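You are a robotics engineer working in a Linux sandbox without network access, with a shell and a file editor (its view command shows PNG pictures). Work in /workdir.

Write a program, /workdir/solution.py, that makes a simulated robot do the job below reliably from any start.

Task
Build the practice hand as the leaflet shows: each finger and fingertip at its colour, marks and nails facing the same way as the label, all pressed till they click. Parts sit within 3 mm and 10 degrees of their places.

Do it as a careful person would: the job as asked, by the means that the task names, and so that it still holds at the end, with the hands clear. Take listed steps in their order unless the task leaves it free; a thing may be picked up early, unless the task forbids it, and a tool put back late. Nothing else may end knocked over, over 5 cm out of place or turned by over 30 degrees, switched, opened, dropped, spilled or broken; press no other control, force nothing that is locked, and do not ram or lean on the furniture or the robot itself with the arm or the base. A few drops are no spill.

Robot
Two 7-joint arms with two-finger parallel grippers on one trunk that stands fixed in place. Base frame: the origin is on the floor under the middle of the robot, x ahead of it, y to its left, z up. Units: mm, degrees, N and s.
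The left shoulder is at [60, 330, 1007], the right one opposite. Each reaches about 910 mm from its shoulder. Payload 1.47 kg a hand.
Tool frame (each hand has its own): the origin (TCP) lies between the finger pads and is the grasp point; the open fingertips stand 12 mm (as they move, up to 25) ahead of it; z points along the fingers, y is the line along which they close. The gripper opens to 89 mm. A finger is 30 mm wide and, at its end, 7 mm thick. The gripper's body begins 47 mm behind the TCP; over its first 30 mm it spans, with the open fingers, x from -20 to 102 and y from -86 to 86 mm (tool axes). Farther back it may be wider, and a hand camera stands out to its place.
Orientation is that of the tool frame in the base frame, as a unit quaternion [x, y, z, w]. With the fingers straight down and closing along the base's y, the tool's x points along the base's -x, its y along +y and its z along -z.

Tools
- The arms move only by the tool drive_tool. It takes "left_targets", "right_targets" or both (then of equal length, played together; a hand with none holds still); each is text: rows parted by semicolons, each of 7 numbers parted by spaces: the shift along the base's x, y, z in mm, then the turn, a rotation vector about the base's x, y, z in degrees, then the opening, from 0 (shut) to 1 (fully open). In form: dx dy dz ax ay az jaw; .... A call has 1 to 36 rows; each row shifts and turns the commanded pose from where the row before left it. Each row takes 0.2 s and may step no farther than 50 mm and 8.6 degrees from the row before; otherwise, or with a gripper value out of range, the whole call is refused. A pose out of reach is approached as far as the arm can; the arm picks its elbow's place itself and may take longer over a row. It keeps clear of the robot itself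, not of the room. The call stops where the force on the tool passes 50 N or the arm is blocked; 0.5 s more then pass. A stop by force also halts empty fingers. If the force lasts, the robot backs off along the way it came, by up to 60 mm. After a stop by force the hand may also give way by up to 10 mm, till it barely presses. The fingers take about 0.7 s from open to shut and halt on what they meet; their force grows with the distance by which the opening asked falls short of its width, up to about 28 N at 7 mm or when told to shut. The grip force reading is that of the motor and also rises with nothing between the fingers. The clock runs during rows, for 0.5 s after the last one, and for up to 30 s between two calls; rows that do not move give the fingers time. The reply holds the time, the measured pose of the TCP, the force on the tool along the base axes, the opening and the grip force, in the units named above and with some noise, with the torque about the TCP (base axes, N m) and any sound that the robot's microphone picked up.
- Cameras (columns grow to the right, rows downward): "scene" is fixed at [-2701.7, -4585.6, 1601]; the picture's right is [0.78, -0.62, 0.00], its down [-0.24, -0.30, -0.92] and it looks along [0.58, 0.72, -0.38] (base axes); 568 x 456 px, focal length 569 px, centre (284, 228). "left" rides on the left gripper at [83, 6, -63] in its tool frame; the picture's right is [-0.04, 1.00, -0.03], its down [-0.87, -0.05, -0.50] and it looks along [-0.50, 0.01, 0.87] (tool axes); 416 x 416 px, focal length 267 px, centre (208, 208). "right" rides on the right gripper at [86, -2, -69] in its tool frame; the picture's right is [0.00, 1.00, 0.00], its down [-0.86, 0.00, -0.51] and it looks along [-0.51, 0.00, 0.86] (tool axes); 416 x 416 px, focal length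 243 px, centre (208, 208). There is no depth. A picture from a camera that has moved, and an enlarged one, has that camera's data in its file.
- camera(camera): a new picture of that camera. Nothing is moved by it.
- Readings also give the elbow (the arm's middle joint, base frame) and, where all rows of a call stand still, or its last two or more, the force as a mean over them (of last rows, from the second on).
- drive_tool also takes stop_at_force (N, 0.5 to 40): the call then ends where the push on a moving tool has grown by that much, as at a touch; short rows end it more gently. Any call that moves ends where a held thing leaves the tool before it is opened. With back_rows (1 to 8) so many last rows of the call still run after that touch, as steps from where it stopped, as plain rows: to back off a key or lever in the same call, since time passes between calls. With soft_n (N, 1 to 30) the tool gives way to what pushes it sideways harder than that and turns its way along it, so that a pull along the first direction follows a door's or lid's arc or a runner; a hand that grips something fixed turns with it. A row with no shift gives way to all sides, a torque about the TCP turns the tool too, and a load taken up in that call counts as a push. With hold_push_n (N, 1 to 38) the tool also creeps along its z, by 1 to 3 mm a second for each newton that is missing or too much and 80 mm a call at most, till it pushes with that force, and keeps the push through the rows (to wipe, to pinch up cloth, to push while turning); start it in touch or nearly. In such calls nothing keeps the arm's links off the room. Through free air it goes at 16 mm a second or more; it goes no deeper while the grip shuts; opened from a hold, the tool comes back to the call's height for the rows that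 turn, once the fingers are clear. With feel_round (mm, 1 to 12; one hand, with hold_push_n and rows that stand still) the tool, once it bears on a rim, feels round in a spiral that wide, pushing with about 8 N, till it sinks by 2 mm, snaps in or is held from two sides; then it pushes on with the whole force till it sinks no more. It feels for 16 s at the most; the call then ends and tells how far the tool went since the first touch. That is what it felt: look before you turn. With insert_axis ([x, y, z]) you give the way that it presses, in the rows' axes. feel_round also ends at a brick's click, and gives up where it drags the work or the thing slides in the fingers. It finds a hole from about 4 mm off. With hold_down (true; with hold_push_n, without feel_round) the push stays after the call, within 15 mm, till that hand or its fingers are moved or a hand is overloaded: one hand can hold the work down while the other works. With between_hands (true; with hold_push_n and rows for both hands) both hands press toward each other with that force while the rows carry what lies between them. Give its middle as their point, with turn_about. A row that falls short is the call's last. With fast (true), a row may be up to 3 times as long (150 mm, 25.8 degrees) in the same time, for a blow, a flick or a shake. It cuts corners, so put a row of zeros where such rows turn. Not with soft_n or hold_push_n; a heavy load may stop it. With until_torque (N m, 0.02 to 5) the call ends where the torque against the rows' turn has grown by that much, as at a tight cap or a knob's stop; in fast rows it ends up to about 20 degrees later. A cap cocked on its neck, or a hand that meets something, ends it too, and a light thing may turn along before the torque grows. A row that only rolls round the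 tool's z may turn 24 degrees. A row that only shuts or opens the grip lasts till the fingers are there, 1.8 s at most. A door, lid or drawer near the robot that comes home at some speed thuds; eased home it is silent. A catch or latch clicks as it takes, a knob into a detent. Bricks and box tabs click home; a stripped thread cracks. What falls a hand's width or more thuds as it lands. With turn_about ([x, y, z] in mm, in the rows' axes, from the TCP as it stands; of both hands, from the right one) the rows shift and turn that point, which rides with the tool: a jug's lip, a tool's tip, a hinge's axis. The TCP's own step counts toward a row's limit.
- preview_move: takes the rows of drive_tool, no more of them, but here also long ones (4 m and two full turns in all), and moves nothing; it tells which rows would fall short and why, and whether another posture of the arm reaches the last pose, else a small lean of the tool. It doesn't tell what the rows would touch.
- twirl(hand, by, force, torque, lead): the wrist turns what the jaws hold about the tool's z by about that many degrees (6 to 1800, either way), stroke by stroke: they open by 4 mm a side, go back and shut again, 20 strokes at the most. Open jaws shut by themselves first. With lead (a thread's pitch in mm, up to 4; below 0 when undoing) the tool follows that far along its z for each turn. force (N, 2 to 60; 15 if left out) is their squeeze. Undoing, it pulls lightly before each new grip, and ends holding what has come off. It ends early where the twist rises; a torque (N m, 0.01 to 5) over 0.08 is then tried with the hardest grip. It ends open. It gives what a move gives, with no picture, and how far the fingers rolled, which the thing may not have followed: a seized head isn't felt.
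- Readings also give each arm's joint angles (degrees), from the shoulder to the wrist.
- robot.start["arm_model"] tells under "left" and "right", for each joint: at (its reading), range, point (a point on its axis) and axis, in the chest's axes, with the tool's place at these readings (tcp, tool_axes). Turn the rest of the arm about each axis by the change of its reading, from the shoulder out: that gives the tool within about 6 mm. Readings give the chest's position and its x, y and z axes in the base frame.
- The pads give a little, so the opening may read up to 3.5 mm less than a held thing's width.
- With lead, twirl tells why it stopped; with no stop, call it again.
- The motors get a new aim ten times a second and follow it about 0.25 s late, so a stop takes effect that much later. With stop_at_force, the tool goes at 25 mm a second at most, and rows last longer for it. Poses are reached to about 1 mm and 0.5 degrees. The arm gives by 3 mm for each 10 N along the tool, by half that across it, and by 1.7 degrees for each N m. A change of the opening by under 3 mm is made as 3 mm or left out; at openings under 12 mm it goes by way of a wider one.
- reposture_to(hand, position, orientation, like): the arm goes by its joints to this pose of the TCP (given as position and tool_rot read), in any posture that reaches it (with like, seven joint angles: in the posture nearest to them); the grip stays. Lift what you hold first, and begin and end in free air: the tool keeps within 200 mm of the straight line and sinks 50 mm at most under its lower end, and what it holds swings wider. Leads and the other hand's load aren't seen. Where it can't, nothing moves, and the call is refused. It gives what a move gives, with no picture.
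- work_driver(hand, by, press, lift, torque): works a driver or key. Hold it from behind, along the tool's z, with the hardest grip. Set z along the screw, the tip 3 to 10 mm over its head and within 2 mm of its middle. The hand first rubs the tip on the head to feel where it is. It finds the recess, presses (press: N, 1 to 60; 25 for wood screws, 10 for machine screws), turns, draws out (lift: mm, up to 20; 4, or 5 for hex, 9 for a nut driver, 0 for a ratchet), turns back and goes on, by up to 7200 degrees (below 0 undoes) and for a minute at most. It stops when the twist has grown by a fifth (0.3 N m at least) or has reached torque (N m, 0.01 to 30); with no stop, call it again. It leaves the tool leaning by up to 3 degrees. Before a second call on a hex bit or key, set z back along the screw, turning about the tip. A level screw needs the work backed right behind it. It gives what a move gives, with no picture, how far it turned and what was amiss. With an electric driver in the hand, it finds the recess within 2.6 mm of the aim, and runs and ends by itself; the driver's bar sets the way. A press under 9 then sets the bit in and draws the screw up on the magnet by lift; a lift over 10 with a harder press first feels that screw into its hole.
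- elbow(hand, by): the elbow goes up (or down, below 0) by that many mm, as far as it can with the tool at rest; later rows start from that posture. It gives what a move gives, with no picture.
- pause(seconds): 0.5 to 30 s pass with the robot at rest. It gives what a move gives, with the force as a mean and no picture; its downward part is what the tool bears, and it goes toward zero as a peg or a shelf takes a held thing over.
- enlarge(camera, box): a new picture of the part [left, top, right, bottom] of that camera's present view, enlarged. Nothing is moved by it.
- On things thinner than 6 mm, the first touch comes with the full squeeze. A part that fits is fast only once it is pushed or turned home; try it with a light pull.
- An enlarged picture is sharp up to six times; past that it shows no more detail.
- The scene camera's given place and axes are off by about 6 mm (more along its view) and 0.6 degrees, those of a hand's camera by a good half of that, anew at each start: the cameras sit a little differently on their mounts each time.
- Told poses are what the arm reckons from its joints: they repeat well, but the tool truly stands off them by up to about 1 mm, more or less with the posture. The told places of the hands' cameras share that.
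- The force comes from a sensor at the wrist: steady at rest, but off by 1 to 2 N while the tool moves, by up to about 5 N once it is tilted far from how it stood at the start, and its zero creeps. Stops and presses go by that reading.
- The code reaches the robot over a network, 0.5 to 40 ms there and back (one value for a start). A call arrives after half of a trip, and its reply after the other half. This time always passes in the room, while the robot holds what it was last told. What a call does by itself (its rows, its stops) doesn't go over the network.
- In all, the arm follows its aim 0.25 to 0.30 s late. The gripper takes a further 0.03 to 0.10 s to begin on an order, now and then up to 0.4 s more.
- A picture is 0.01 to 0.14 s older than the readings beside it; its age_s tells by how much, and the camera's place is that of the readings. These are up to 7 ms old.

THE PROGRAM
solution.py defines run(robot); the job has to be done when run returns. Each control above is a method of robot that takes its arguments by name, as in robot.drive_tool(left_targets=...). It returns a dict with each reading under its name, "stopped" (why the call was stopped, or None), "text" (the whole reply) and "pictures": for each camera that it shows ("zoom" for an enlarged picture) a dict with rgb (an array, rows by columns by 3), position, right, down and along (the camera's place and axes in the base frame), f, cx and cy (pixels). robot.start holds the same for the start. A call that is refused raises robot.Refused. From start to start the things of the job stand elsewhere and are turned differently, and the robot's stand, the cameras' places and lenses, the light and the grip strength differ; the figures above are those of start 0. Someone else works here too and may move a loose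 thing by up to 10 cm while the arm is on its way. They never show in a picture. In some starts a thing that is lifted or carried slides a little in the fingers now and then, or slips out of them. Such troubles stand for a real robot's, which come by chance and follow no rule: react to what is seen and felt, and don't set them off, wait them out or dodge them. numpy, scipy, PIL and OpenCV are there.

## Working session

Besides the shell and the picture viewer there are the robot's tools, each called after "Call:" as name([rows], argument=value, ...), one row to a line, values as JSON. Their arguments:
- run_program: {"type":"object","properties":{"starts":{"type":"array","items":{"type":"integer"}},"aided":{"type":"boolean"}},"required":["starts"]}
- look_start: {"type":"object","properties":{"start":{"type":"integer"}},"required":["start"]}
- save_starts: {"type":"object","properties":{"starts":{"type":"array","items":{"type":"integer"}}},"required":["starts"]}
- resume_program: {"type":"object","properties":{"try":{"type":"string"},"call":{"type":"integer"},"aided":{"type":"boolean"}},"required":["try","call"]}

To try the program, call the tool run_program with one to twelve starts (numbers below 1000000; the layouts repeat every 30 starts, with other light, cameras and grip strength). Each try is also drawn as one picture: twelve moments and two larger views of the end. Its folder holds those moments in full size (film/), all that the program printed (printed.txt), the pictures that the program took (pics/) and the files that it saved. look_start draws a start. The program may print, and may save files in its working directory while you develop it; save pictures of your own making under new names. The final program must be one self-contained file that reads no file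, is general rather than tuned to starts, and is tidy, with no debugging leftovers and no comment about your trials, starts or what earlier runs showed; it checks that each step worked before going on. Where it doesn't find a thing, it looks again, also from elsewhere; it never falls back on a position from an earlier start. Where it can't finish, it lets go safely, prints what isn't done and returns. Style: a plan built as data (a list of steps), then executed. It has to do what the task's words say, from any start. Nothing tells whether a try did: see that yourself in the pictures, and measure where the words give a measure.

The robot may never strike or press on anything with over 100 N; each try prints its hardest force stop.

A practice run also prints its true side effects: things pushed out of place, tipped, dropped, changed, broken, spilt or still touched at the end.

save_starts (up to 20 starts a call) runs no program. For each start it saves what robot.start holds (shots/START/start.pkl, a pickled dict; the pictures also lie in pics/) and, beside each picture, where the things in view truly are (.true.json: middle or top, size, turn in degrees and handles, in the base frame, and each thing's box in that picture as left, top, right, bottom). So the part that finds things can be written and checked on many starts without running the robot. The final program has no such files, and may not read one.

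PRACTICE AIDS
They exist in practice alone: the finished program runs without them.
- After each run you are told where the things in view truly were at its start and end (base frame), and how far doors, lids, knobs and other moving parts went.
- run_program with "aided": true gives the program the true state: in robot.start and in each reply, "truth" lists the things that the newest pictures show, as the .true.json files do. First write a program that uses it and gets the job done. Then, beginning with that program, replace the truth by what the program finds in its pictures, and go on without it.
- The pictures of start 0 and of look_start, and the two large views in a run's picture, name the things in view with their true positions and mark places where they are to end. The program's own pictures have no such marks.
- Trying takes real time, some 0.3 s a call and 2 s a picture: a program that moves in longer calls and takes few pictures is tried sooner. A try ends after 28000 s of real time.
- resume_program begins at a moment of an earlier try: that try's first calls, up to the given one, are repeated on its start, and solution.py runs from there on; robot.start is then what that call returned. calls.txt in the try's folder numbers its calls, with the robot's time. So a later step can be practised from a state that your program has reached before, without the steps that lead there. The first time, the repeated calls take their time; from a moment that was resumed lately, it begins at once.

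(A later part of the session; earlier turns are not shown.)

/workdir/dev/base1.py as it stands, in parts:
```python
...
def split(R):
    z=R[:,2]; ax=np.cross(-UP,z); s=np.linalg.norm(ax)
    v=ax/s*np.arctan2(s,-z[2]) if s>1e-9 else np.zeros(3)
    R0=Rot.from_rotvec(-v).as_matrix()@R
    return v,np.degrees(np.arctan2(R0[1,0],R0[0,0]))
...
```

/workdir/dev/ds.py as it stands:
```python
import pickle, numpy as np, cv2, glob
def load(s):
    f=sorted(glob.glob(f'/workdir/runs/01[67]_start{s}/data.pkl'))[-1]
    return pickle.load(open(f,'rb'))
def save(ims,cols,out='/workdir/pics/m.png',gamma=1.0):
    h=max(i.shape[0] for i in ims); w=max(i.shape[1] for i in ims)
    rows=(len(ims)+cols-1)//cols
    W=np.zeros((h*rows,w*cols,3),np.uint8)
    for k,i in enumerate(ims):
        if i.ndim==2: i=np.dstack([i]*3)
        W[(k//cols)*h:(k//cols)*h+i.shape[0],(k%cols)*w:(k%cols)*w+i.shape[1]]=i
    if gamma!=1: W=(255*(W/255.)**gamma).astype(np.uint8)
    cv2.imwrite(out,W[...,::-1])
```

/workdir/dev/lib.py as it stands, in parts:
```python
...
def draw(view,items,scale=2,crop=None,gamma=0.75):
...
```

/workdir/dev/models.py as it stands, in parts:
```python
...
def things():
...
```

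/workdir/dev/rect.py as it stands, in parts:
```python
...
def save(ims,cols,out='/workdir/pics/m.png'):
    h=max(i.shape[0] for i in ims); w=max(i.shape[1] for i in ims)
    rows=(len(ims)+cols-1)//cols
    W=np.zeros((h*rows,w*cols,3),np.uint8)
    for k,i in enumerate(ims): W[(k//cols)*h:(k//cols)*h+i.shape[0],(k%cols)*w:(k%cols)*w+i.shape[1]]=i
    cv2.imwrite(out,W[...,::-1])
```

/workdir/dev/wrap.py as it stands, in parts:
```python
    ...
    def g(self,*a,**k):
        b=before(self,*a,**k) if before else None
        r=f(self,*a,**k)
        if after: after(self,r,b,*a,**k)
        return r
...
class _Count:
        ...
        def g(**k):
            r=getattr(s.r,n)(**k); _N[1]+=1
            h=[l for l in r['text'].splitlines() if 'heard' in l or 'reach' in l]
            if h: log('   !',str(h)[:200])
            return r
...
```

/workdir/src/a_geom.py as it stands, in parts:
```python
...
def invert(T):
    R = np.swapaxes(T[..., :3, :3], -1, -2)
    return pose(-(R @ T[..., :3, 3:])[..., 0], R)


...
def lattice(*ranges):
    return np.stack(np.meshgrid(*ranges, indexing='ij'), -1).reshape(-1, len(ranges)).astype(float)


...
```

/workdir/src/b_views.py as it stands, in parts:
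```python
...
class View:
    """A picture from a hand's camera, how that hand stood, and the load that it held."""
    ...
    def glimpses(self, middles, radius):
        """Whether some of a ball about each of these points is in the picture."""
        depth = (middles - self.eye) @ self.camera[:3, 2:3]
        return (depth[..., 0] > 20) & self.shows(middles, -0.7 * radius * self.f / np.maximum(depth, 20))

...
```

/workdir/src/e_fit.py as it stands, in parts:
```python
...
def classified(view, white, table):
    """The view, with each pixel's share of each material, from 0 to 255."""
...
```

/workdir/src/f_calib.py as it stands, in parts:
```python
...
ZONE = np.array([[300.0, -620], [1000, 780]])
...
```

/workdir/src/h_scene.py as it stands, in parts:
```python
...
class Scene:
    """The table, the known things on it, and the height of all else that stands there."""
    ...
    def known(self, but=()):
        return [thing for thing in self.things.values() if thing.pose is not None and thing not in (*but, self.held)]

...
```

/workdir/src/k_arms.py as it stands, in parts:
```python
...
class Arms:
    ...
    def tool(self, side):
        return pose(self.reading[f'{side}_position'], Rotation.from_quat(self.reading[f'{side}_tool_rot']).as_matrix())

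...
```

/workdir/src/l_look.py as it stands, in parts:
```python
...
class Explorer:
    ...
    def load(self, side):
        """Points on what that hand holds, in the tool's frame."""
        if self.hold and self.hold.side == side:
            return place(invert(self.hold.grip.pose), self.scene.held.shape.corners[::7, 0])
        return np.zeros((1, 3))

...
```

```bash
cd /workdir && cat src/k_arms.py src/l_look.py dev/wrap.py dev/lib.py dev/mk.sh
```

```text
# ---------------------------------------------------------------- driving the arms

class Setback(Exception):
    """Something went otherwise than planned; a new look and a new try may mend it."""


class Lost(Exception):
    """The job cannot go on."""


class Arms:
    """The robot's controls, in terms of poses."""

    def __init__(self, robot):
        self.robot, self.reading = robot, robot.start
        self.jaw = {side: self.opening(side) for side in SIDES}
        self.lens = {side: View(robot.start['pictures'][side]) for side in SIDES}
        self.mount = {side: invert(self.tool(side)) @ self.lens[side].told for side in SIDES}
        self.correction = dict.fromkeys(SIDES, np.eye(4))
        self.clicks = 0

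    def tool(self, side):
        return pose(self.reading[f'{side}_position'], Rotation.from_quat(self.reading[f'{side}_tool_rot']).as_matrix())

    def opening(self, side):
        return self.reading[f'{side}_opening']

    def force(self, side):
        return np.array(self.reading[f'{side}_wrist_force'])

    def drive(self, side, poses=(), still=2, **options):
        """Runs through the poses, a row each, and then stands still for some rows. Tells why it stopped, if it did."""
        poses = list(poses)
        poses += [poses[-1] if poses else self.tool(side)] * still
        while poses:
            track = np.array([self.tool(side)] + poses[:34])
            turns = rotvec(track[1:, :3, :3] @ track[:-1, :3, :3].swapaxes(1, 2))
            rows = np.column_stack([np.diff(track[:, :3, 3], axis=0), turns])
            parts = int(max(norm(rows[0, :3]) / 49, norm(turns[0]) / 8.5)) + 1
            if parts > 3:
                return 'off its way'
            rows = [rows[0] / parts] * parts + list(rows[1:])
            text = ';'.join(' '.join(f'{value:.3f}' for value in (*row, self.jaw[side] / FULL_OPENING)) for row in rows)
            self.reading = self.robot.drive_tool(**{f'{side}_targets': text}, **options)
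            self.clicks += any('heard' in line and 'snap' in line for line in self.reading['text'].splitlines())
            if self.reading['stopped']:
                return self.reading['stopped']
            del poses[:34]

    def slide(self, side, goal, step, **options):
        return self.drive(side, glide(side, self.tool(side), goal, step), **options)

    def shift(self, side, by, step, **options):
        return self.slide(side, shifted(self.tool(side), by), step, **options)

    def set_jaw(self, side, opening):
        self.jaw[side] = min(opening, FULL_OPENING)
        self.drive(side, still=3)
        return self.opening(side)

    def unwind(self, side, T=None):
        """Brings the arm into its usual elbow-up posture, at that pose or where it is."""
        T = self.tool(side) if T is None else T
        joints = posture(side, T).joints[0]
        if abs(joints - self.reading[f'{side}_joint angles']).max() > 40:
            with suppress(self.robot.Refused):
                self.reading = self.robot.reposture_to(hand=side, position=T[:3, 3].tolist(), like=joints.tolist(),
                                                       orientation=Rotation.from_matrix(T[:3, :3]).as_quat().tolist())

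    def aimed(self, side, target, distance, azimuth, tilt, yaw):
        """The tool's pose from which its camera has the target in the open part of its picture."""
        sight = heading(azimuth) * np.sin(np.radians(tilt)) - UP * np.cos(np.radians(tilt))
        R = axes(sight, heading(yaw)) @ axes(self.mount[side][:3, :3] @ (0, -0.21, 1), EX).T
        return pose(target - sight * distance - R @ self.mount[side][:3, 3], R)

    def picture(self, side, points=None):
        """A view from that hand's camera, enlarged to these points if any are given."""
        lens = self.lens[side]
        lens.camera = self.tool(side) @ self.mount[side] @ self.correction[side]
        at = np.array([(0, 0), lens.size]) if points is None else np.clip(lens.project(points), 0, lens.size)
        half = int(np.clip(np.ptp(at, axis=0).max(), lens.size[0] / 6, lens.size[0]) / 2)
        middle = np.clip((at.min(0) + at.max(0)) / 2, half, lens.size - half).astype(int)
        reply = self.robot.enlarge(camera=side, box=np.append(middle - half, middle + half).tolist())
        picture = reply['pictures']['zoom']
        return View(picture, side, camera_pose(picture) @ invert(self.mount[side]), self.opening(side), self.correction[side])


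# ---------------------------------------------------------------- getting about and looking

ROUGH_TABLE = 760
PARKED = {side: pose((330, 420 * np.sign(SHOULDER[side][1]), 1120), TOOL_DOWN) for side in SIDES}
# Views over all that the arms reach: x and y looked at, distance, bearing and tilt of the look, yaw of the tool.
LOOKOUTS = {'left': [(660, 40, 440, -45, 18, 45), (620, 200, 440, -100, 12, -95),
                     (680, 330, 450, 60, 20, 0), (660, 400, 440, 0, 10, 70)],
            'right': [(660, -300, 350, 60, 18, 0), (680, -130, 350, -60, 18, 75),
                      (660, -20, 350, 45, 18, -60), (640, -220, 350, 0, 5, -30)]}


@dataclass
class Hold:
    """A part in a hand, and the kinds of stop that it failed to get into with this grip."""
    side: str
    grip: Grip
    shunned: tuple = ()


def around(centre, radius):
    return centre + radius * unit(lattice(*[(-1, 0, 1)] * 3))


class Explorer:
    """Moves one arm at a time clear of everything, and keeps the scene up to date."""

    def __init__(self, robot):
        self.arms = Arms(robot)
        self.scene = self.hold = self.busy = None
        self.white = {}

    def survey(self):
        arms, views = self.arms, []
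        for side in SIDES:
            arms.jaw[side] = FULL_OPENING
            arms.shift(side, (PARKED[side] - arms.tool(side))[2, 3] * UP, 40)
            arms.unwind(side, PARKED[side])
            arms.slide(side, PARKED[side], 40)
        for side in SIDES:
            own = []
            for x, y, *look in LOOKOUTS[side]:
                arms.slide(side, within_reach(side, arms.aimed(side, np.array([x, y, ROUGH_TABLE]), *look)), 40)
                own.append(arms.picture(side))
            arms.slide(side, PARKED[side], 40)
            self.white[side] = table_colour(own, ROUGH_TABLE)
            views += [classified(view, self.white[side], ROUGH_TABLE) for view in own]
        arms.correction, table = calibrate(views, ROUGH_TABLE)
        self.scene = Scene(table)
        self.scene.take_in(views)

    def load(self, side):
        """Points on what that hand holds, in the tool's frame."""
        if self.hold and self.hold.side == side:
            return place(invert(self.hold.grip.pose), self.scene.held.shape.corners[::7, 0])
        return np.zeros((1, 3))

    def travel(self, side, goal, room=None):
        """Takes the tool over everything to that pose, once the other arm is out of the way."""
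        arms, room = self.arms, room or Room(self.scene.relief())
        if self.busy == OTHER[side]:
            self.travel(self.busy, PARKED[self.busy], room)
            arms.unwind(self.busy)
        self.busy, goal = side, within_reach(side, goal)
        start, opening = arms.tool(side), arms.opening(side)
        openings = sorted([opening, opening if self.hold else arms.jaw[side]])
        ways = [room.way(side, [start, *vias, goal], openings, self.load(side)) for vias in ([], [drawn_in(side, start), drawn_in(side, goal)])]
        way = max(ways, key=lambda way: min(posture(side, way).ease().min(), -3))
        stopped = arms.drive(side, [*glide(side, start, way[0], 20), *(T for A, B in zip([way[0], *way], way) for T in glide(side, A, B, 30)),
                                    way[-1], *glide(side, way[-1], goal, 10)])
        self.check_hold()
        if stopped or max(apart(arms.tool(side), goal)) > 12:
            raise Setback(f'the {side} arm did not get there ({stopped})')

    def check_hold(self):
        if self.hold and self.arms.opening(self.hold.side) < self.hold.grip.width - 6:
            raise Setback(f'the {self.scene.held.name} is no longer in the grip')

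    def look(self, side, points):
        view = classified(self.arms.picture(side, points), self.white[side], self.scene.table)
        if self.hold:
            view.load = [replace(self.scene.held, pose=view.tool @ invert(self.hold.grip.pose))]
        return view

    def look_around(self, centre, radius, count, tilt=27):
        """Views of a place from several sides."""
        side = self.hold.side if self.hold else min(SIDES, key=lambda side: norm(centre - SHOULDER[side]) - 60 * (side == self.busy))
        azimuth, yaw, distance = lattice(range(0, 360, 20), range(0, 360, 20), (280, 360, 440)).T
        tools, room = self.arms.aimed(side, centre, distance[:, None], azimuth, tilt, yaw), Room(self.scene.relief())
        eyes = point(tools, self.arms.mount[side][:3, 3])
        sights = eyes[:, None] + (centre - eyes)[:, None] * np.linspace(0, 0.6, 25)[:, None]
        clear = np.min([posture(side, tools).ease(), room.headroom(tools, FULL_OPENING, FULL_OPENING, 11) - 25,
                        room.arm_headroom(side, tools), room.above(place(tools, self.load(side)), 14) - 20, room.above(sights, 14)], 0)
        cost, views = 10 * np.maximum(-clear, 0) + norm(lean_and_yaw(tools)[0]) + distance / 3, []
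        if not self.hold:
            self.arms.jaw[side] = FULL_OPENING
        for _ in range(count):
            k = np.argmin(cost + abs(twist(side, tools) - twist(side, self.arms.tool(side))) / 5)
            self.travel(side, tools[k], room)
            views.append(self.look(side, around(centre, radius)))
            cost += 2 * np.maximum(100 - abs((azimuth - azimuth[k] + 180) % 360 - 180), 0)
        return views

    def hunt(self, thing, centre):
        """Looks for a thing around a point, and then all over the table."""
        scene = self.scene
        places = zone_grid(170, scene.table).reshape(-1, 3)
        places = sorted(places[scene.at_hand(places)], key=lambda place: norm(place - centre))
        for place in [np.append(centre[:2], scene.table)] + places:
            with suppress(Setback):
                if scene.find(thing, self.look_around(place, 110 + thing.shape.radius, 3)):
                    return
        raise Lost(f'the {thing.name} is nowhere to be seen')

    def find_parts(self):
        scene = self.scene
        rack = scene.things['rack']
        for thing in rack, scene.things['stand'], scene.things['palm']:
            if thing.pose is None:
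                self.hunt(thing, np.append(ZONE.mean(0), scene.table))
        views = [view for x in (-105, 105) for view in self.look_around(point(rack.pose, (x, 0, 0)), 155, 3)]
        parts = [thing for thing in scene.things.values() if thing.round]
        for part in parts + parts:
            scene.find(part, views)
        scene.confirm(rack, views)
        for part in parts:
            if part.pose is None:
                with suppress(Lost):
                    self.hunt(part, rack.middle)


# ================= DEV WRAPPER
import pickle, time, traceback, os
np.set_printoptions(precision=1,suppress=True,linewidth=200)
_L=open('log.txt','w'); _B=[None]; _N=[0,0]
def log(*a): print('%5.0f c%d'%(_B[0].arms.reading['t'],_N[1]),*a,file=_L,flush=True)
def _p(T): return 'None' if T is None else '%s z%s yaw%.0f'%(T[:3,3],(T[:3,2]*100).round().astype(int),bearing(T[:3,0]))
def _d(A,B): D=invert(A)@B; return 'd%s r%s'%(D[:3,3],rotvec(D[:3,:3]))
def _wrap(cls,name,after=None,before=None):
    f=getattr(cls,name)
    def g(self,*a,**k):
        b=before(self,*a,**k) if before else None
        r=f(self,*a,**k)
        if after: after(self,r,b,*a,**k)
        return r
    g.__name__=name; setattr(cls,name,g)
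class _Count:
    def __init__(s,r): s.r=r; s.start=r.start; s.Refused=r.Refused
    def __getattr__(s,n):
        def g(**k):
            r=getattr(s.r,n)(**k); _N[1]+=1
            h=[l for l in r['text'].splitlines() if 'heard' in l or 'reach' in l]
            if h: log('   !',str(h)[:200])
            return r
        return g
def _init(self,r,b,robot): _B[0]=self; self.arms.robot=_Count(robot)
_wrap(Explorer,'__init__',_init)
def _state():
    B=_B[0]; S=B.scene
    return dict(table=S.table,things={n:(t.pose,t.fitted) for n,t in S.things.items()},held=S.held and S.held.name,hold=B.hold and (B.hold.side,B.hold.grip.pose,B.hold.grip.width),
        clutter=S.clutter.astype(np.int16),inland=(S.inland[0,0],S.inland[100,0],S.inland[0,100]),white=B.white,correction=B.arms.correction,mount=B.arms.mount,busy=B.busy,call=_N[1],jaw=B.arms.jaw,
        lens={s:(v.f,v.centre) for s,v in B.arms.lens.items()})
def _pic(self,v,b,*a):
    _N[0]+=1; v.n=_N[0]
    d=dict(side=v.side,tool=v.tool,opening=v.opening,pic=dict(rgb=v.rgb,f=v.f,cx=v.centre[0]+.5,cy=v.centre[1]+.5,position=v.told[:3,3],along=v.told[:3,2],right=v.told[:3,0]))
    if _B[0].scene: d['state']=_state()
    pickle.dump(d,open('v%03d.pkl'%v.n,'wb'))
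_wrap(Arms,'picture',_pic)
_wrap(Scene,'accept',lambda s,r,b,th,T,q: log('  see v%d'%_N[0],th.name,'%.2f'%q,'' if r else 'REJECTED',_d(b,T) if b is not None and T is not None else _p(T)),lambda s,th,T,q: th.pose)
_wrap(Scene,'settle',lambda s,r,b,th,T,*a,**k: th is s.held and log('  inhand v%d %.2f'%(_N[0],r[1]),_d(T,r[0])))
_wrap(Scene,'refine',lambda s,r,b,w,base,v: log('  refine',base.name,_d(b,base.pose)),lambda s,w,base,v: base.pose)
def _lean(T): return 'lean %.0f'%norm(lean_and_yaw(T)[0])
_wrap(Route,'first_grip',lambda s,r,b,*a: log(' grip',r[0],'w%.0f'%r[1].width,_lean(s.stops[0]@r[1].pose),'twist %.0f'%twist(r[0],s.stops[0]@r[1].pose),'padend',point(r[1].pose,25*UP),'total %.1f'%(s.take[0]+s.onward).min()))
_wrap(Route,'next_stop',lambda s,r,b,side,g,*a: log(' next',r[0],_p(r[1]),_lean(r[1]@g.pose),'twist %.0f'%twist(side,r[1]@g.pose),'cam','low' if (r[1]@g.pose)[2,0]<0 else 'high'))
_wrap(Builder,'feel_down',lambda s,r,b,side,T,**k: log('  feel',None if r is None else round(r,1),k,'off',(s.arms.tool(side)-T)[:3,3],'F',s.arms.force(side)))
_wrap(Arms,'set_jaw',lambda s,r,b,side,o: log('  jaw %.0f -> %.1f'%(o,r),'F',s.force(side)))
_wrap(Arms,'drive',lambda s,r,b,side,*a,**k: ('hold_push_n' in k or r and 'stop_at_force' not in k) and log('  push',k.get('hold_push_n'),r or '','moved',(s.tool(side)-b)[:3,3],'%.1fdeg'%apart(b,s.tool(side))[1],'F',s.force(side),'op',s.opening(side)),lambda s,side,*a,**k: s.tool(side))
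_wrap(Explorer,'hunt',None,lambda s,th,c: log(' HUNT',th.name,c))
_wrap(Builder,'fit_part',lambda s,r,b,n: log('DONE',n),lambda s,n: (log('PART',n),pickle.dump(_state(),open('s_%s.pkl'%n.replace(' ','_'),'wb'))))
_wrap(Setback,'__init__',lambda s,r,b,m: log('SETBACK',m))
PLAN=[(getattr(Builder,f.__name__),*a) for f,*a in PLAN]
_run=run
def run(robot):
    t=time.time()
    try: _run(robot)
    except Exception: print(traceback.format_exc()[-900:])
    print('real %.0fs cpu %.0fs'%(time.time()-t,time.process_time()))
import glob, sys, pickle, time, os
sys.path.insert(0,'/workdir/dev')
_src=''.join(open(f).read() for f in sorted(glob.glob('/workdir/src/*.py')))
open(f'/tmp/cat_{os.getpid()}.py','w').write(_src)
exec(compile(_src,f'/tmp/cat_{os.getpid()}.py','exec'))
from ds import load, save
np.set_printoptions(precision=2,suppress=True,linewidth=170)
STARTS=list(range(10))+list(range(40,50))
def mkviews(d):
    out=[]
    for p in d['pics']:
        v=View(p['pic'],p['side'],p['tool'],p['opening']); v.name=p['name']; out.append(v)
    return out
def prep(s,cal=True):
    d=load(s); V=mkviews(d); z=d['truth']['practice hand stand']['foot_top_z'][0]
    Z=[v for v in V if v.name!='start' and (v.name!='wide' or s>=10)]
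    W={sd:table_colour([v for v in Z if v.side==sd and not v.name.startswith('close')],z) for sd in SIDES}
    W0={sd:table_colour([v for v in V if v.side==sd and v.name=='wide'],z) for sd in SIDES}
    if cal:
        c,z=pickle.load(open('/workdir/dev/cal.pkl','rb'))[s]
        for v in V: v.camera=v.told@c[v.side]
    for v in V[2:]: classified(v,(W if v in Z else W0)[v.side],z)
    return d['truth'],V[2:],z
PAL=np.array([(255,0,0),(255,220,0),(0,200,180),(150,0,255),(255,0,200),(255,255,200),(0,90,255),(0,200,0),(0,0,0),(0,0,0),(0,0,0),(70,70,70)],float)
def shares(v): return (v.share/255@PAL[:v.share.shape[2]]).clip(0,255).astype(np.uint8)
def fingers(o): return boxes_shape(finger_boxes(o))
FAR=np.full((416,416),1e5)
def draw(view,items,scale=2,crop=None,gamma=0.75):
    im=cv2.resize((255*(view.rgb/255)**gamma).astype(np.uint8),None,fx=scale,fy=scale,interpolation=cv2.INTER_CUBIC); pts=[]
    for sh,T in items:
        o=outline(view,sh,T,FAR,3000)
        for p in o.at: im[int((p[1]+.5)*scale),int((p[0]+.5)*scale)]=(0,255,0); 
        pts.append(o.at)
    if crop:
        pts=np.concatenate(pts)
        if len(pts)<5: return np.zeros((crop,crop,3),np.uint8)
        c=(pts.min(0)+pts.max(0))/2*scale; c=np.clip(c,crop/2,416*scale-crop/2).astype(int)-crop//2
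        im=im[c[1]:c[1]+crop,c[0]:c[0]+crop]
    return im
TN={'leaflet':'practice hand leaflet','rack':'pink parts board','stand':'practice hand stand','palm':'plastic palm','palm board':'grey parts board','red finger':'plastic thumb','yellow finger':'plastic index finger','teal finger':'plastic long finger','purple finger':'plastic ring finger','pink finger':'plastic little finger',**{c+' tip':c+' fingertip' for c in COLOURS}}
TRUTHS=pickle.load(open('/workdir/dev/truths.pkl','rb'))
def truth(s): return TRUTHS[s%30 if s%30<10 else s%30+30]
def inst(s): return pickle.load(open(f'/workdir/dev/inst_{s%30 if s%30<10 else s%30+30}.pkl','rb'))
def wide(s):
    f=sorted(glob.glob(f'/workdir/runs/01[79]_start{s}/data.pkl'))[-1]
    V=[v for v in mkviews(pickle.load(open(f,'rb'))) if v.name=='wide']
    cf=f'/tmp/cal_{s}.pkl'
    for sd in SIDES:
        own=[v for v in V if v.side==sd]; W=table_colour(own,760)
        for v in own: classified(v,W,760)
    if not os.path.exists(cf): r=calibrate(V,760); pickle.dump(r,open(cf,'wb'))
    c,z=pickle.load(open(cf,'rb'))
    for v in V: v.camera=v.told@c[v.side]
    return V,z
def show_relief(S):
    h=S.relief()-S.table
    im=cv2.applyColorMap((np.sqrt(h.clip(0,280)/280)*255).astype(np.uint8),cv2.COLORMAP_TURBO)[...,::-1].copy()
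    im[abs(S.inland)<1.5]=255
    return cv2.resize(im[::-1,::-1],None,fx=.5,fy=.5,interpolation=cv2.INTER_AREA)
#!/bin/bash
cd /workdir; cat src/*.py dev/wrap.py "$@" > solution.py; python3 -m pyflakes solution.py 2>/dev/null | head; python3 -c "import ast;ast.parse(open('/workdir/solution.py').read())"
```

```bash
cd /workdir && cat src/d_render.py src/e_fit.py src/g_find.py; cat dev/ds.py
```

```text
# ---------------------------------------------------------------- drawing shapes into views

NOTHING = 10000.0


def runs(first, count):
    """Expands runs of whole numbers: for each number, its run and itself."""
    count = np.maximum(count, 0).astype(int)
    run = np.repeat(np.arange(len(count)), count)
    return run, (first[run] + np.arange(len(run)) - (np.cumsum(count) - count)[run]).astype(int)


def render(view, shape, T):
    """For each pixel, the shape's triangle that it shows (or -1), and how deep that lies."""
    width, height = view.size
    corners = place(invert(view.camera) @ T, shape.corners)
    normal = np.cross(corners[:, 1] - corners[:, 0], corners[:, 2] - corners[:, 0])
    offset = np.sum(normal * corners[:, 0], 1)
    faces = np.flatnonzero((offset < -1e-6) & (corners[..., 2].min(1) > 5))
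    at = view.pixels(corners[faces])
    top = np.ceil(at[..., 1].min(1)).clip(0, height)
    k, row = runs(top, np.floor(at[..., 1].max(1)).clip(-1, height - 1) - top + 1)
    a, edge = at[k], (np.roll(at, 1, 1) - at)[k]
    s = (row[:, None] - a[..., 1]) / (edge[..., 1] + 1e-9)
    crossing, crosses = a[..., 0] + s * edge[..., 0], (s >= 0) & (s <= 1)
    left = np.ceil(np.where(crosses, crossing, 1e4).min(1)).clip(0, width)
    span, column = runs(left, np.floor(np.where(crosses, crossing, -1).max(1)).clip(-1, width - 1) - left + 1)
    face, row = faces[k[span]], row[span]
    depth = offset[face] / np.sum(normal[face] * view.sightlines(np.stack([column, row], -1)), 1)
    nothing = int(100 * NOTHING) << 16
    nearest = np.full(width * height, nothing, np.int64)
    np.minimum.at(nearest, row * width + column, ((depth - shape.ahead[face]) * 100).astype(np.int64) << 16 | face)
    nearest = nearest.reshape(height, width)
    face = np.where(nearest < nothing, nearest & 0xFFFF, -1)
    return face, (nearest >> 16) / 100 + shape.ahead[face] * (face >= 0)


@dataclass
class Outline:
    """Points on a shape's visible edges; each normal points from the inner material to the outer one."""
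    at: np.ndarray
    normal: np.ndarray
    points: np.ndarray
    face: np.ndarray
    inner: np.ndarray
    outer: np.ndarray


def outline(view, shape, T, cover, most=400):
    """The shape's edges in a view, but for those that the cover's depths hide."""
    face, depth = render(view, shape, T)
    patch = np.where(face < 0, -1, np.where(cover < depth - 0.5, -2, shape.patch[face]))
    pairs = []
    for step in ([1, 0], [0, 1]):
        differs = patch[step[0]:, step[1]:] != patch[:len(patch) - step[0], :patch.shape[1] - step[1]]
        pairs.append(np.argwhere(differs)[:, None] + [[0, 0], step])
    pairs = np.concatenate(pairs)
    pairs = pairs[np.all((pairs >= 4) & (pairs < view.size[::-1] - 4), (1, 2))]
    pairs = pairs[RANDOM.permutation(len(pairs))[:most]]
    rank = depth - shape.ahead[face]
    farther_first = np.diff(rank[pairs[..., 0], pairs[..., 1]])[:, 0] < 0
    pairs[farther_first] = pairs[farther_first, ::-1]
    near, far = (tuple(pairs[:, k].T) for k in (0, 1))

    disc = lattice(range(-3, 4), range(-3, 4)).astype(int)
    disc = disc[norm(disc) < 3.7]
    around = patch[tuple(np.moveaxis(pairs[:, :1] + disc, -1, 0))]
    own, other = around == patch[near][:, None], around == patch[far][:, None]
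    normal = (other.astype(float) - own) @ disc[:, ::-1]
    good = ((own | other).mean(1) > 0.9) & (norm(normal) > 42) & (patch[near] >= 0) & (patch[far] >= -1)
    good &= cover[far] > depth[near] - 0.5
    at = pairs.mean(1)[:, ::-1]
    points = place(invert(T) @ view.camera, view.sightlines(at) * depth[near][:, None])
    material = np.append(shape.material, -1)
    return Outline(*(values[good] for values in (at, unit(normal), points, face[near],
                                                 material[face[near]], material[face[far]])))


# ---------------------------------------------------------------- telling materials by their colour

# Each look: material, its mean (redness, blueness, log brightness) against the table top,
# the spreads of these three, and how redness and blueness go together.
LOOKS = [
    ('red', (1.05, 0.05, -0.7), (0.26, 0.08, 0.45), 0.1),
    ('yellow', (0.27, -0.62, -0.3), (0.08, 0.17, 0.45), 0.0),
    ('teal', (-0.6, -0.01, -0.55), (0.19, 0.06, 0.45), 0.1),
    ('purple', (0.42, 0.62, -0.7), (0.1, 0.17, 0.5), 0.7),
    ('pink', (0.49, 0.15, -0.05), (0.08, 0.055, 0.25), 0.5),
    ('pink', (0.6, 0.19, -0.7), (0.11, 0.08, 0.4), 0.5),
    ('cream', (0.105, -0.09, 0.1), (0.04, 0.025, 0.3), 0.2),
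    ('cream', (0.15, -0.085, -0.55), (0.08, 0.035, 0.35), 0.1),
    ('board', (0.25, 0.03, 0.05), (0.04, 0.027, 0.25), 0.3),
    ('board', (0.31, 0.055, -0.6), (0.05, 0.035, 0.3), 0.3),
    ('table', (0.01, 0.0, 0.0), (0.035, 0.022, 0.3), -0.5),
    ('table', (0.08, 0.02, -0.35), (0.06, 0.022, 0.3), 0.5),
    ('table', (0.01, 0.01, -1.2), (0.05, 0.035, 0.55), 0.0),
]


def tones(rgb):
    level = rgb.mean(-1)
    return np.stack([(rgb[..., 0] - rgb[..., 1]) / (level + 0.15), (rgb[..., 2] - rgb[..., 1]) / (level + 0.15),
                     np.log(level + 0.05)], -1)


def ramp(value, low, high):
    return np.clip((value - low) / (high - low), 0, 1)


def window(view, table, width):
    """A square of pixels about that wide on the table."""
    side = int(np.clip(width * view.f / (view.eye[2] - table), 5, 150)) | 1
    return np.ones((side, side), np.uint8)


def speckled(view, table):
    """From 0 to 1: how surely a pixel lies in the table's speckles and in no smooth patch."""
    grey, square = view.rgb.mean(2, dtype=np.float32), window(view, table, 9)
    if len(square) > 9:
        return ramp(cv2.erode(cv2.morphologyEx(np.log(blur(grey, 0.8) + 25), cv2.MORPH_GRADIENT, square), square), 0.07, 0.17)
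    # From afar the speckles are dots: unlike edges and lines, they curve the brightness both ways.
    xx, yy, xy = (cv2.Sobel(blur(np.sqrt(grey + 10), 0.7), -1, *order) for order in ((2, 0), (0, 2), (1, 1)))
    dots = ndimage.median_filter(cv2.dilate(abs(abs(xx + yy) - np.hypot(xx - yy, 2 * xy)), np.ones((2, 2))), 9)
    return ramp(dots / np.percentile(dots, 85), 0.3, 0.5)


def table_colour(views, table):
    pixels = [blur(view.rgb, 3)[cv2.erode(speckled(view, table), np.ones((15, 15))) > 0.9] for view in views]
    return np.median(np.concatenate(pixels), 0).astype(np.float32)


def classified(view, white, table):
    """The view, with each pixel's share of each material, from 0 to 255."""
    tone = tones(blur(view.rgb / white, 0.9))
    share = np.full(tone.shape[:2] + (len(MATERIALS),), 1e-9, np.float32)
    for material, mean, spread, link in LOOKS:
        a, b, level = np.moveaxis((tone - np.float32(mean)) / np.float32(spread), -1, 0)
        distance = (a**2 + b**2 - 2 * link * a * b) / (1 - link**2) + level**2
        share[..., MATERIALS.index(material)] += (1 + distance / 10)**-6.5 / (np.prod(spread) * np.sqrt(1 - link**2))
    share /= share.sum(-1, keepdims=True)
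    neutral, level, rough = share[..., MATERIALS.index('table')].copy(), tone[..., 2], speckled(view, table)
    rule = {'table': neutral * rough, 'grey': neutral * (1 - rough) * ramp(level, -1.0, -0.6),
            'black': ramp(level, -0.1, -1.0), 'white': (1 - share[..., :5].sum(-1)) * ramp(level, -0.3, 0.05),
            'hole': ramp(cv2.morphologyEx(level, cv2.MORPH_BLACKHAT, window(view, table, 22)), 0.15, 0.45)}
    for material, value in rule.items():
        share[..., MATERIALS.index(material)] = value
    view.share = (255 * share).astype(np.uint8)
    return view


def share_at(view, at, material):
    column, row = np.moveaxis(np.clip(np.rint(at), 0, view.size - 1).astype(int), -1, 0)
    return view.share[row, column, material] / 255


# ---------------------------------------------------------------- fitting a shape to its edges

def find_edges(view, edge, reach):
    """For each outline point: how far along its normal the picture has that edge, and how surely."""
    steps = np.arange(-reach - 4, reach + 5)
    line = edge.at[:, None] + steps[:, None] * edge.normal[:, None]
    across = edge.normal[:, None, ::-1] * [1, -1]
    rgb = sum(sample(view.rgb, line + k * across).astype(np.float32) for k in (-2, -1, 0, 1, 2)) / 5
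    strength = norm(ndimage.gaussian_filter1d(rgb, 0.8, axis=1, order=1))
    inner = share_at(view, line, edge.inner[:, None])
    outer = np.where(edge.outer[:, None] < 0, 1 - inner, share_at(view, line, edge.outer[:, None]))
    count = 2 * reach + 1
    inside, outside = (sum(share[:, k:k + count] for k in ks) / 3 for share, ks in ((inner, (0, 1, 2)), (outer, (6, 7, 8))))
    before, here, after = (strength[:, k:k + count] for k in (3, 4, 5))
    sure = (0.1 + inside) * (0.2 + outside) * here / (here + 6) * (here >= np.maximum(before, after))
    best = np.arange(len(sure)), (sure * (1 - 0.3 * (steps[4:-4] / reach)**2)).argmax(1)
    return best[1] - reach + vertex(before[best], here[best], after[best]).clip(-0.5, 0.5), sure[best]


def fit(shape, T, views, covers, leeway=(8, 8, 8, 20, 20, 20), frame=np.eye(3), reaches=(4, 4, 2.5, 1.5, 0.9, 0.6), slip=0.002):
    """The pose near T whose edges lie on those in the views.

    The leeway tells how far T may be off, along and about the frame's axes. Each view may be off a little, too."""
    slips = [norm(point(T, shape.middle) - view.eye) * slip * np.array([1, 1, 3]) for view in views]
    prior = 1 / np.append(leeway, slips)**2
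    total = np.zeros(len(prior))
    for reach in reaches:
        centre = point(T, shape.middle)
        rows, misses, weights, grains = [np.zeros((0, len(prior)))], [[]], [[]], [[]]
        for k, (view, cover) in enumerate(zip(views, covers)):
            own = slice(6 + 3 * k, 9 + 3 * k)
            edge = outline(view, shape, shifted(T, view.camera[:3, :3] @ total[own]), cover)
            if len(edge.at) < 8:
                continue
            points = place(T, edge.points)
            grain = np.maximum((points - view.eye) @ view.camera[:3, 2], 20) / view.f
            miss, sure = find_edges(view, edge, int(np.clip(reach / grain.mean(), 2, 36)))
            slope = -np.sum(edge.normal * view.sightlines(edge.at)[:, :2], 1)
            push = np.column_stack([edge.normal, slope]) @ view.camera[:3, :3].T
            row = np.zeros((len(miss), len(prior)))
            row[:, :3], row[:, 3:6] = push @ frame, np.radians(np.cross(points - centre, push) @ frame)
            row[:, own] = push @ view.camera[:3, :3]
            rows.append(row), misses.append(miss * grain), grains.append(grain)
            weights.append(sure * 0.2 / (0.15**2 + (0.6 * grain)**2 + (0.1 * reach)**2))
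        rows, misses, weights, grains = (np.concatenate(values) for values in (rows, misses, weights, grains))
        step = np.zeros(len(prior))
        for tightness in (0.5, 1, 2, 3, 4):
            weighted = rows.T * weights / (1 + ((misses - rows @ step) / np.maximum(reach / tightness, grains))**2)
            step = np.linalg.solve(weighted @ rows + np.diag(prior), weighted @ misses - prior * total)
        total += step
        R = turn(frame @ step[3:6]) @ T[:3, :3]
        T = pose(centre + frame @ step[:3] - R @ shape.middle, R)
    return T


# ---------------------------------------------------------------- finding a shape in the views

GAIN = np.array([{'cream': 1, 'board': 0.3, 'grey': 1.5, 'black': 0.5, 'white': 3, 'hole': 0.5}.get(name, 3) for name in MATERIALS])


def halo_gain(shape):
    """How much a shape's own colour counts against it just outside it. Small parts often lie close together."""
    return 0.6 if shape.radius < 60 else 2


@dataclass
class Specks:
    """For each of many directions: points that a shape shows from there, and a ring of points around it.

    The worth of a point is the area it stands for; the ring's is negative."""
    directions: np.ndarray
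    points: np.ndarray
    material: np.ndarray
    worth: np.ndarray


@cache
def specks(shape, count=32, size=72):
    k = np.arange(64)
    height = 1 - (k + 0.5) / 32
    directions = heading(k * 137.508) * np.sqrt(1 - height**2)[:, None] + height[:, None] * UP
    grain, far = 2.4 * shape.radius / size, 12 * shape.radius
    kinds, rows = list(dict.fromkeys(shape.material)), []
    for direction in directions:
        view = View(dict(rgb=np.zeros((size, size, 3)), f=far / grain, cx=size / 2, cy=size / 2, along=-direction,
                         right=np.cross(direction, (0.1, 0.2, 1)), position=shape.middle + far * direction))
        face, depth = render(view, shape, np.eye(4))
        outside, nearest = ndimage.distance_transform_edt(face < 0, return_indices=True)
        regions = [((face >= 0) & (shape.material[face] == kind), kind, GAIN[kind]) for kind in kinds]
        row = []
        for region, kind, gain in regions + [((outside > 1.2) & (outside < 5), kinds[0], -halo_gain(shape) * GAIN[kinds[0]])]:
            at = np.argwhere(region)
            worth = gain * len(at) * grain**2 / count
            at = RANDOM.permutation(at)[np.arange(count) % len(at)] if len(at) else np.zeros((count, 2), int)
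            points = place(view.camera, view.sightlines(at[:, ::-1]) * depth[tuple(nearest)][tuple(at.T)][:, None])
            row.append(np.column_stack([points, np.full(count, kind), np.full(count, worth)]))
        rows.append(np.concatenate(row))
    rows = np.array(rows, np.float32)
    return Specks(directions, rows[..., :3], rows[..., 3].astype(int), rows[..., 4])


def evidence(shape, poses, views, covers):
    """For each pose: how much the views speak for it, and how much they could at best."""
    model, total, most = specks(shape), np.zeros(len(poses)), np.zeros(len(poses))
    middles = point(poses, shape.middle)
    for view, cover in zip(views, covers):
        seen = np.flatnonzero(view.glimpses(middles, shape.radius))
        local = (invert(view.camera) @ poses[seen]).astype(np.float32)
        k = ((point(invert(local), (0, 0, 0)) - shape.middle) @ model.directions.T).argmax(1)
        points = model.points[k] @ local[:, :3, :3].swapaxes(1, 2) + local[:, None, :3, 3]
        at = (view.pixels(points) + 0.5).astype(int)
        inside = np.clip(at, 0, view.size - 1)
        pixel = inside[..., 1] * view.size[0] + inside[..., 0]
        worth = model.worth[k] * (np.all(at == inside, -1) & (cover.ravel()[pixel] > points[..., 2] - 4))
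        share = view.share.ravel()[pixel * len(MATERIALS) + model.material[k]] / 255
        total[seen] += np.sum(worth * np.where(worth > 0, 2 * share - 1, share), 1)
        most[seen] += np.sum(np.maximum(worth, 0), 1)
    return total, most


def seeds(view, cover, signs, ground, near):
    """Pixels around which each sign's material has at least its share within its width."""
    good = cover > 50
    for material, width, share in signs:
        good &= cv2.blur(view.share[..., MATERIALS.index(material)], window(view, ground.table, width).shape) > 255 * share
    at = np.argwhere(good)[:, ::-1]
    return at[ground.at_hand(view.on_level(at, ground.table + 15), near)]


def guesses(thing, views, covers, ground, near, count=5000):
    """Resting poses that put a point of the thing's telling material on a pixel of that material."""
    model, kind = specks(thing.shape), MATERIALS.index(thing.signs[0][0])
    anchors, found = model.points[(model.material == kind) & (model.worth > 0)], [np.zeros((0, 4, 4))]
    pixels = [seeds(view, cover, thing.signs, ground, near) for view, cover in zip(views, covers)]
    weights = np.sqrt([len(at) for at in pixels])
    for view, at, n in zip(views, pixels, (count * weights / max(weights.sum(), 1)).astype(int)):
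        if n:
            T = pose(R=turn(RANDOM.uniform(0, 360, (n, 1)) * UP) @ RANDOM.choice(thing.rests, n))
            anchor, at = (T[:, :3, :3] @ RANDOM.choice(anchors, n)[..., None])[..., 0], RANDOM.choice(at, n)
            T[:, 2, 3] = ground.table - place(T, thing.hull)[..., 2].min(1)
            for _ in range(2):
                T[:, :3, 3] = view.on_level(at, T[:, 2, 3] + anchor[:, 2]) - anchor
                T[:, 2, 3] -= ground.gap(thing, T)
            found.append(T)
    return np.concatenate(found)


def crowding(places):
    """For each place, how many earlier ones lie in the same unit cell."""
    cell = np.floor(places) @ 100.0**np.arange(places.shape[1])
    order = np.argsort(cell, kind='stable')
    count = np.empty(len(places))
    count[order] = np.arange(len(places)) - np.searchsorted(cell[order], cell[order])
    return count


def climb(thing, poses, worth, keep=240):
    """The best poses after a search uphill in worth from the most promising ones."""
    values, size = worth(poses), thing.shape.radius
    for scale in (1, 1, 0.7, 0.7, 0.5, 0.5, 0.35, 0.25, 0.15):
        best = np.argsort(-values)
        places = np.column_stack([point(poses, thing.shape.middle)[:, :2] / (1.5 * size), poses[:, :3, 2] + 0.5])
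        best = best[crowding(places[best]) < keep / 10][:keep]
        poses, values, keep = poses[best], values[best], max(int(keep * 0.65), 20)
        jolt = scale * RANDOM.normal(size=(len(poses), 14, 6)) * (RANDOM.random((len(poses), 14, 6)) < 0.6)
        tipping = 0 if thing.flat else 1
        R = turn((jolt[..., 3:] * [7 * tipping, 7 * tipping, 15]).reshape(-1, 3)).reshape(-1, 14, 3, 3) @ poses[:, None, :3, :3]
        if thing.round:
            R = R @ turn(scale * RANDOM.normal(size=(R.size // 9, 1)) * 35 * UP).reshape(R.shape)
        middles = point(poses, thing.shape.middle)[:, None] + jolt[..., :3] * (1.5 + size / 14) * [1, 1, 0.6 * tipping]
        tried = pose(middles - R @ thing.shape.middle, R)
        gained = worth(tried.reshape(-1, 4, 4)).reshape(-1, 14)
        best = np.arange(len(poses)), gained.argmax(1)
        better = gained[best] > values
        poses[better], values[better] = tried[best][better], gained[best][better]
    return poses[np.argsort(-values)]


def agreement(thing, T, views, covers):
    """How well the views bear this pose out, from -1 to 1; what is barely in view scores near 0."""
    shape, total, most = thing.shape, 0, 0.3 * thing.shape.radius**2
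    own = [MATERIALS.index(material) for material, _, _ in thing.signs if thing.kind != 'stand']
    for view, cover in zip(views, covers):
        face, depth = render(view, shape, T)
        seen = (face >= 0) & (depth < cover + 0.5)
        if not seen.any():
            continue
        material, grain = shape.material[face[seen]], depth[seen].mean() / view.f
        total += grain**2 * GAIN[material] @ (view.share[seen][np.arange(len(material)), material] / 127.5 - 1)
        most += grain**2 * GAIN[material].sum()
        off = grain * cv2.distanceTransform((face < 0).astype(np.uint8), cv2.DIST_L2, 3)
        beside = (off > 0.6 + grain) & (off < shape.radius / 9 + grain) & (cover > depth[seen].max())
        total -= grain**2 * view.share[beside][:, own].sum(0) @ GAIN[own] * halo_gain(shape) / 255
    return total / most
import pickle, numpy as np, cv2, glob
def load(s):
    f=sorted(glob.glob(f'/workdir/runs/01[67]_start{s}/data.pkl'))[-1]
    return pickle.load(open(f,'rb'))
def save(ims,cols,out='/workdir/pics/m.png',gamma=1.0):
    h=max(i.shape[0] for i in ims); w=max(i.shape[1] for i in ims)
    rows=(len(ims)+cols-1)//cols
    W=np.zeros((h*rows,w*cols,3),np.uint8)
    for k,i in enumerate(ims):
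        if i.ndim==2: i=np.dstack([i]*3)
        W[(k//cols)*h:(k//cols)*h+i.shape[0],(k%cols)*w:(k%cols)*w+i.shape[1]]=i
    if gamma!=1: W=(255*(W/255.)**gamma).astype(np.uint8)
    cv2.imwrite(out,W[...,::-1])
```

```bash
cd /workdir && export OMP_NUM_THREADS=1 OPENBLAS_NUM_THREADS=1 && cat >> dev/lib.py <<'EOF'
def rundir(r):
    return sorted(glob.glob(f'/workdir/runs/{r}*'))[-1] if '_' in r else sorted(glob.glob(f'/workdir/runs/*_start{r}'))[-1]
def scene_of(st):
    S=Scene(st['table'])
    for n,(T,f) in st['things'].items():
        if n in S.things: S.things[n].pose,S.things[n].fitted=T,f
    S.held=st['held'] and S.things[st['held']]; S.clutter=st['clutter'].astype(np.float32)
    a,b,c=st['inland']; g=lattice(*map(range,(ZONE[1]-ZONE[0]).astype(int))).reshape(*(ZONE[1]-ZONE[0]).astype(int),2)
    S.inland=(a+g[...,0]*(b-a)/100+g[...,1]*(c-a)/100).astype(np.float32)
    return S
def getv(r,n):
    d=pickle.load(open(f'{rundir(r)}/v{n:03d}.pkl','rb')); st=d.get('state')
    if st is None: st=pickle.load(open(f'{rundir(r)}/v009.pkl','rb'))['state']
    v=classified(View(d['pic'],d['side'],d['tool'],d['opening'],st['correction'][d['side']]),st['white'][d['side']],st['table']); v.n=n
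    S=scene_of(st); v.st=st
    if st['hold']: v.load=[replace(S.held,pose=v.tool@invert(st['hold'][1]))]
    return v,S
def sheet_of(r,ns,cols=4,scale=1,over=True):
    ims=[]
    for n in ns:
        v,S=getv(r,n)
        im=draw(v,[(t.shape,t.pose) for t in S.known()+v.load if v.glimpses(t.middle,t.shape.radius)] if over else [],scale)
        cv2.putText(im,str(n),(4,18),0,.6,(255,255,0),2); ims.append(im)
    save(ims,cols)
EOF
cat > dev/sv.py <<'EOF'
exec(open('/workdir/dev/lib.py').read())
a=sys.argv[2:]; over='raw' not in a; big='big' in a
ns=[]
for x in a:
    if x[0].isdigit():
        p=x.split('-'); ns+=range(int(p[0]),int(p[-1])+1)
sheet_of(sys.argv[1],ns,min(len(ns),2 if big else 4),2 if big else 1,over)
EOF
python3 dev/sv.py 61 99 100 102-108 111 96 97
```

```text
(no output)
```

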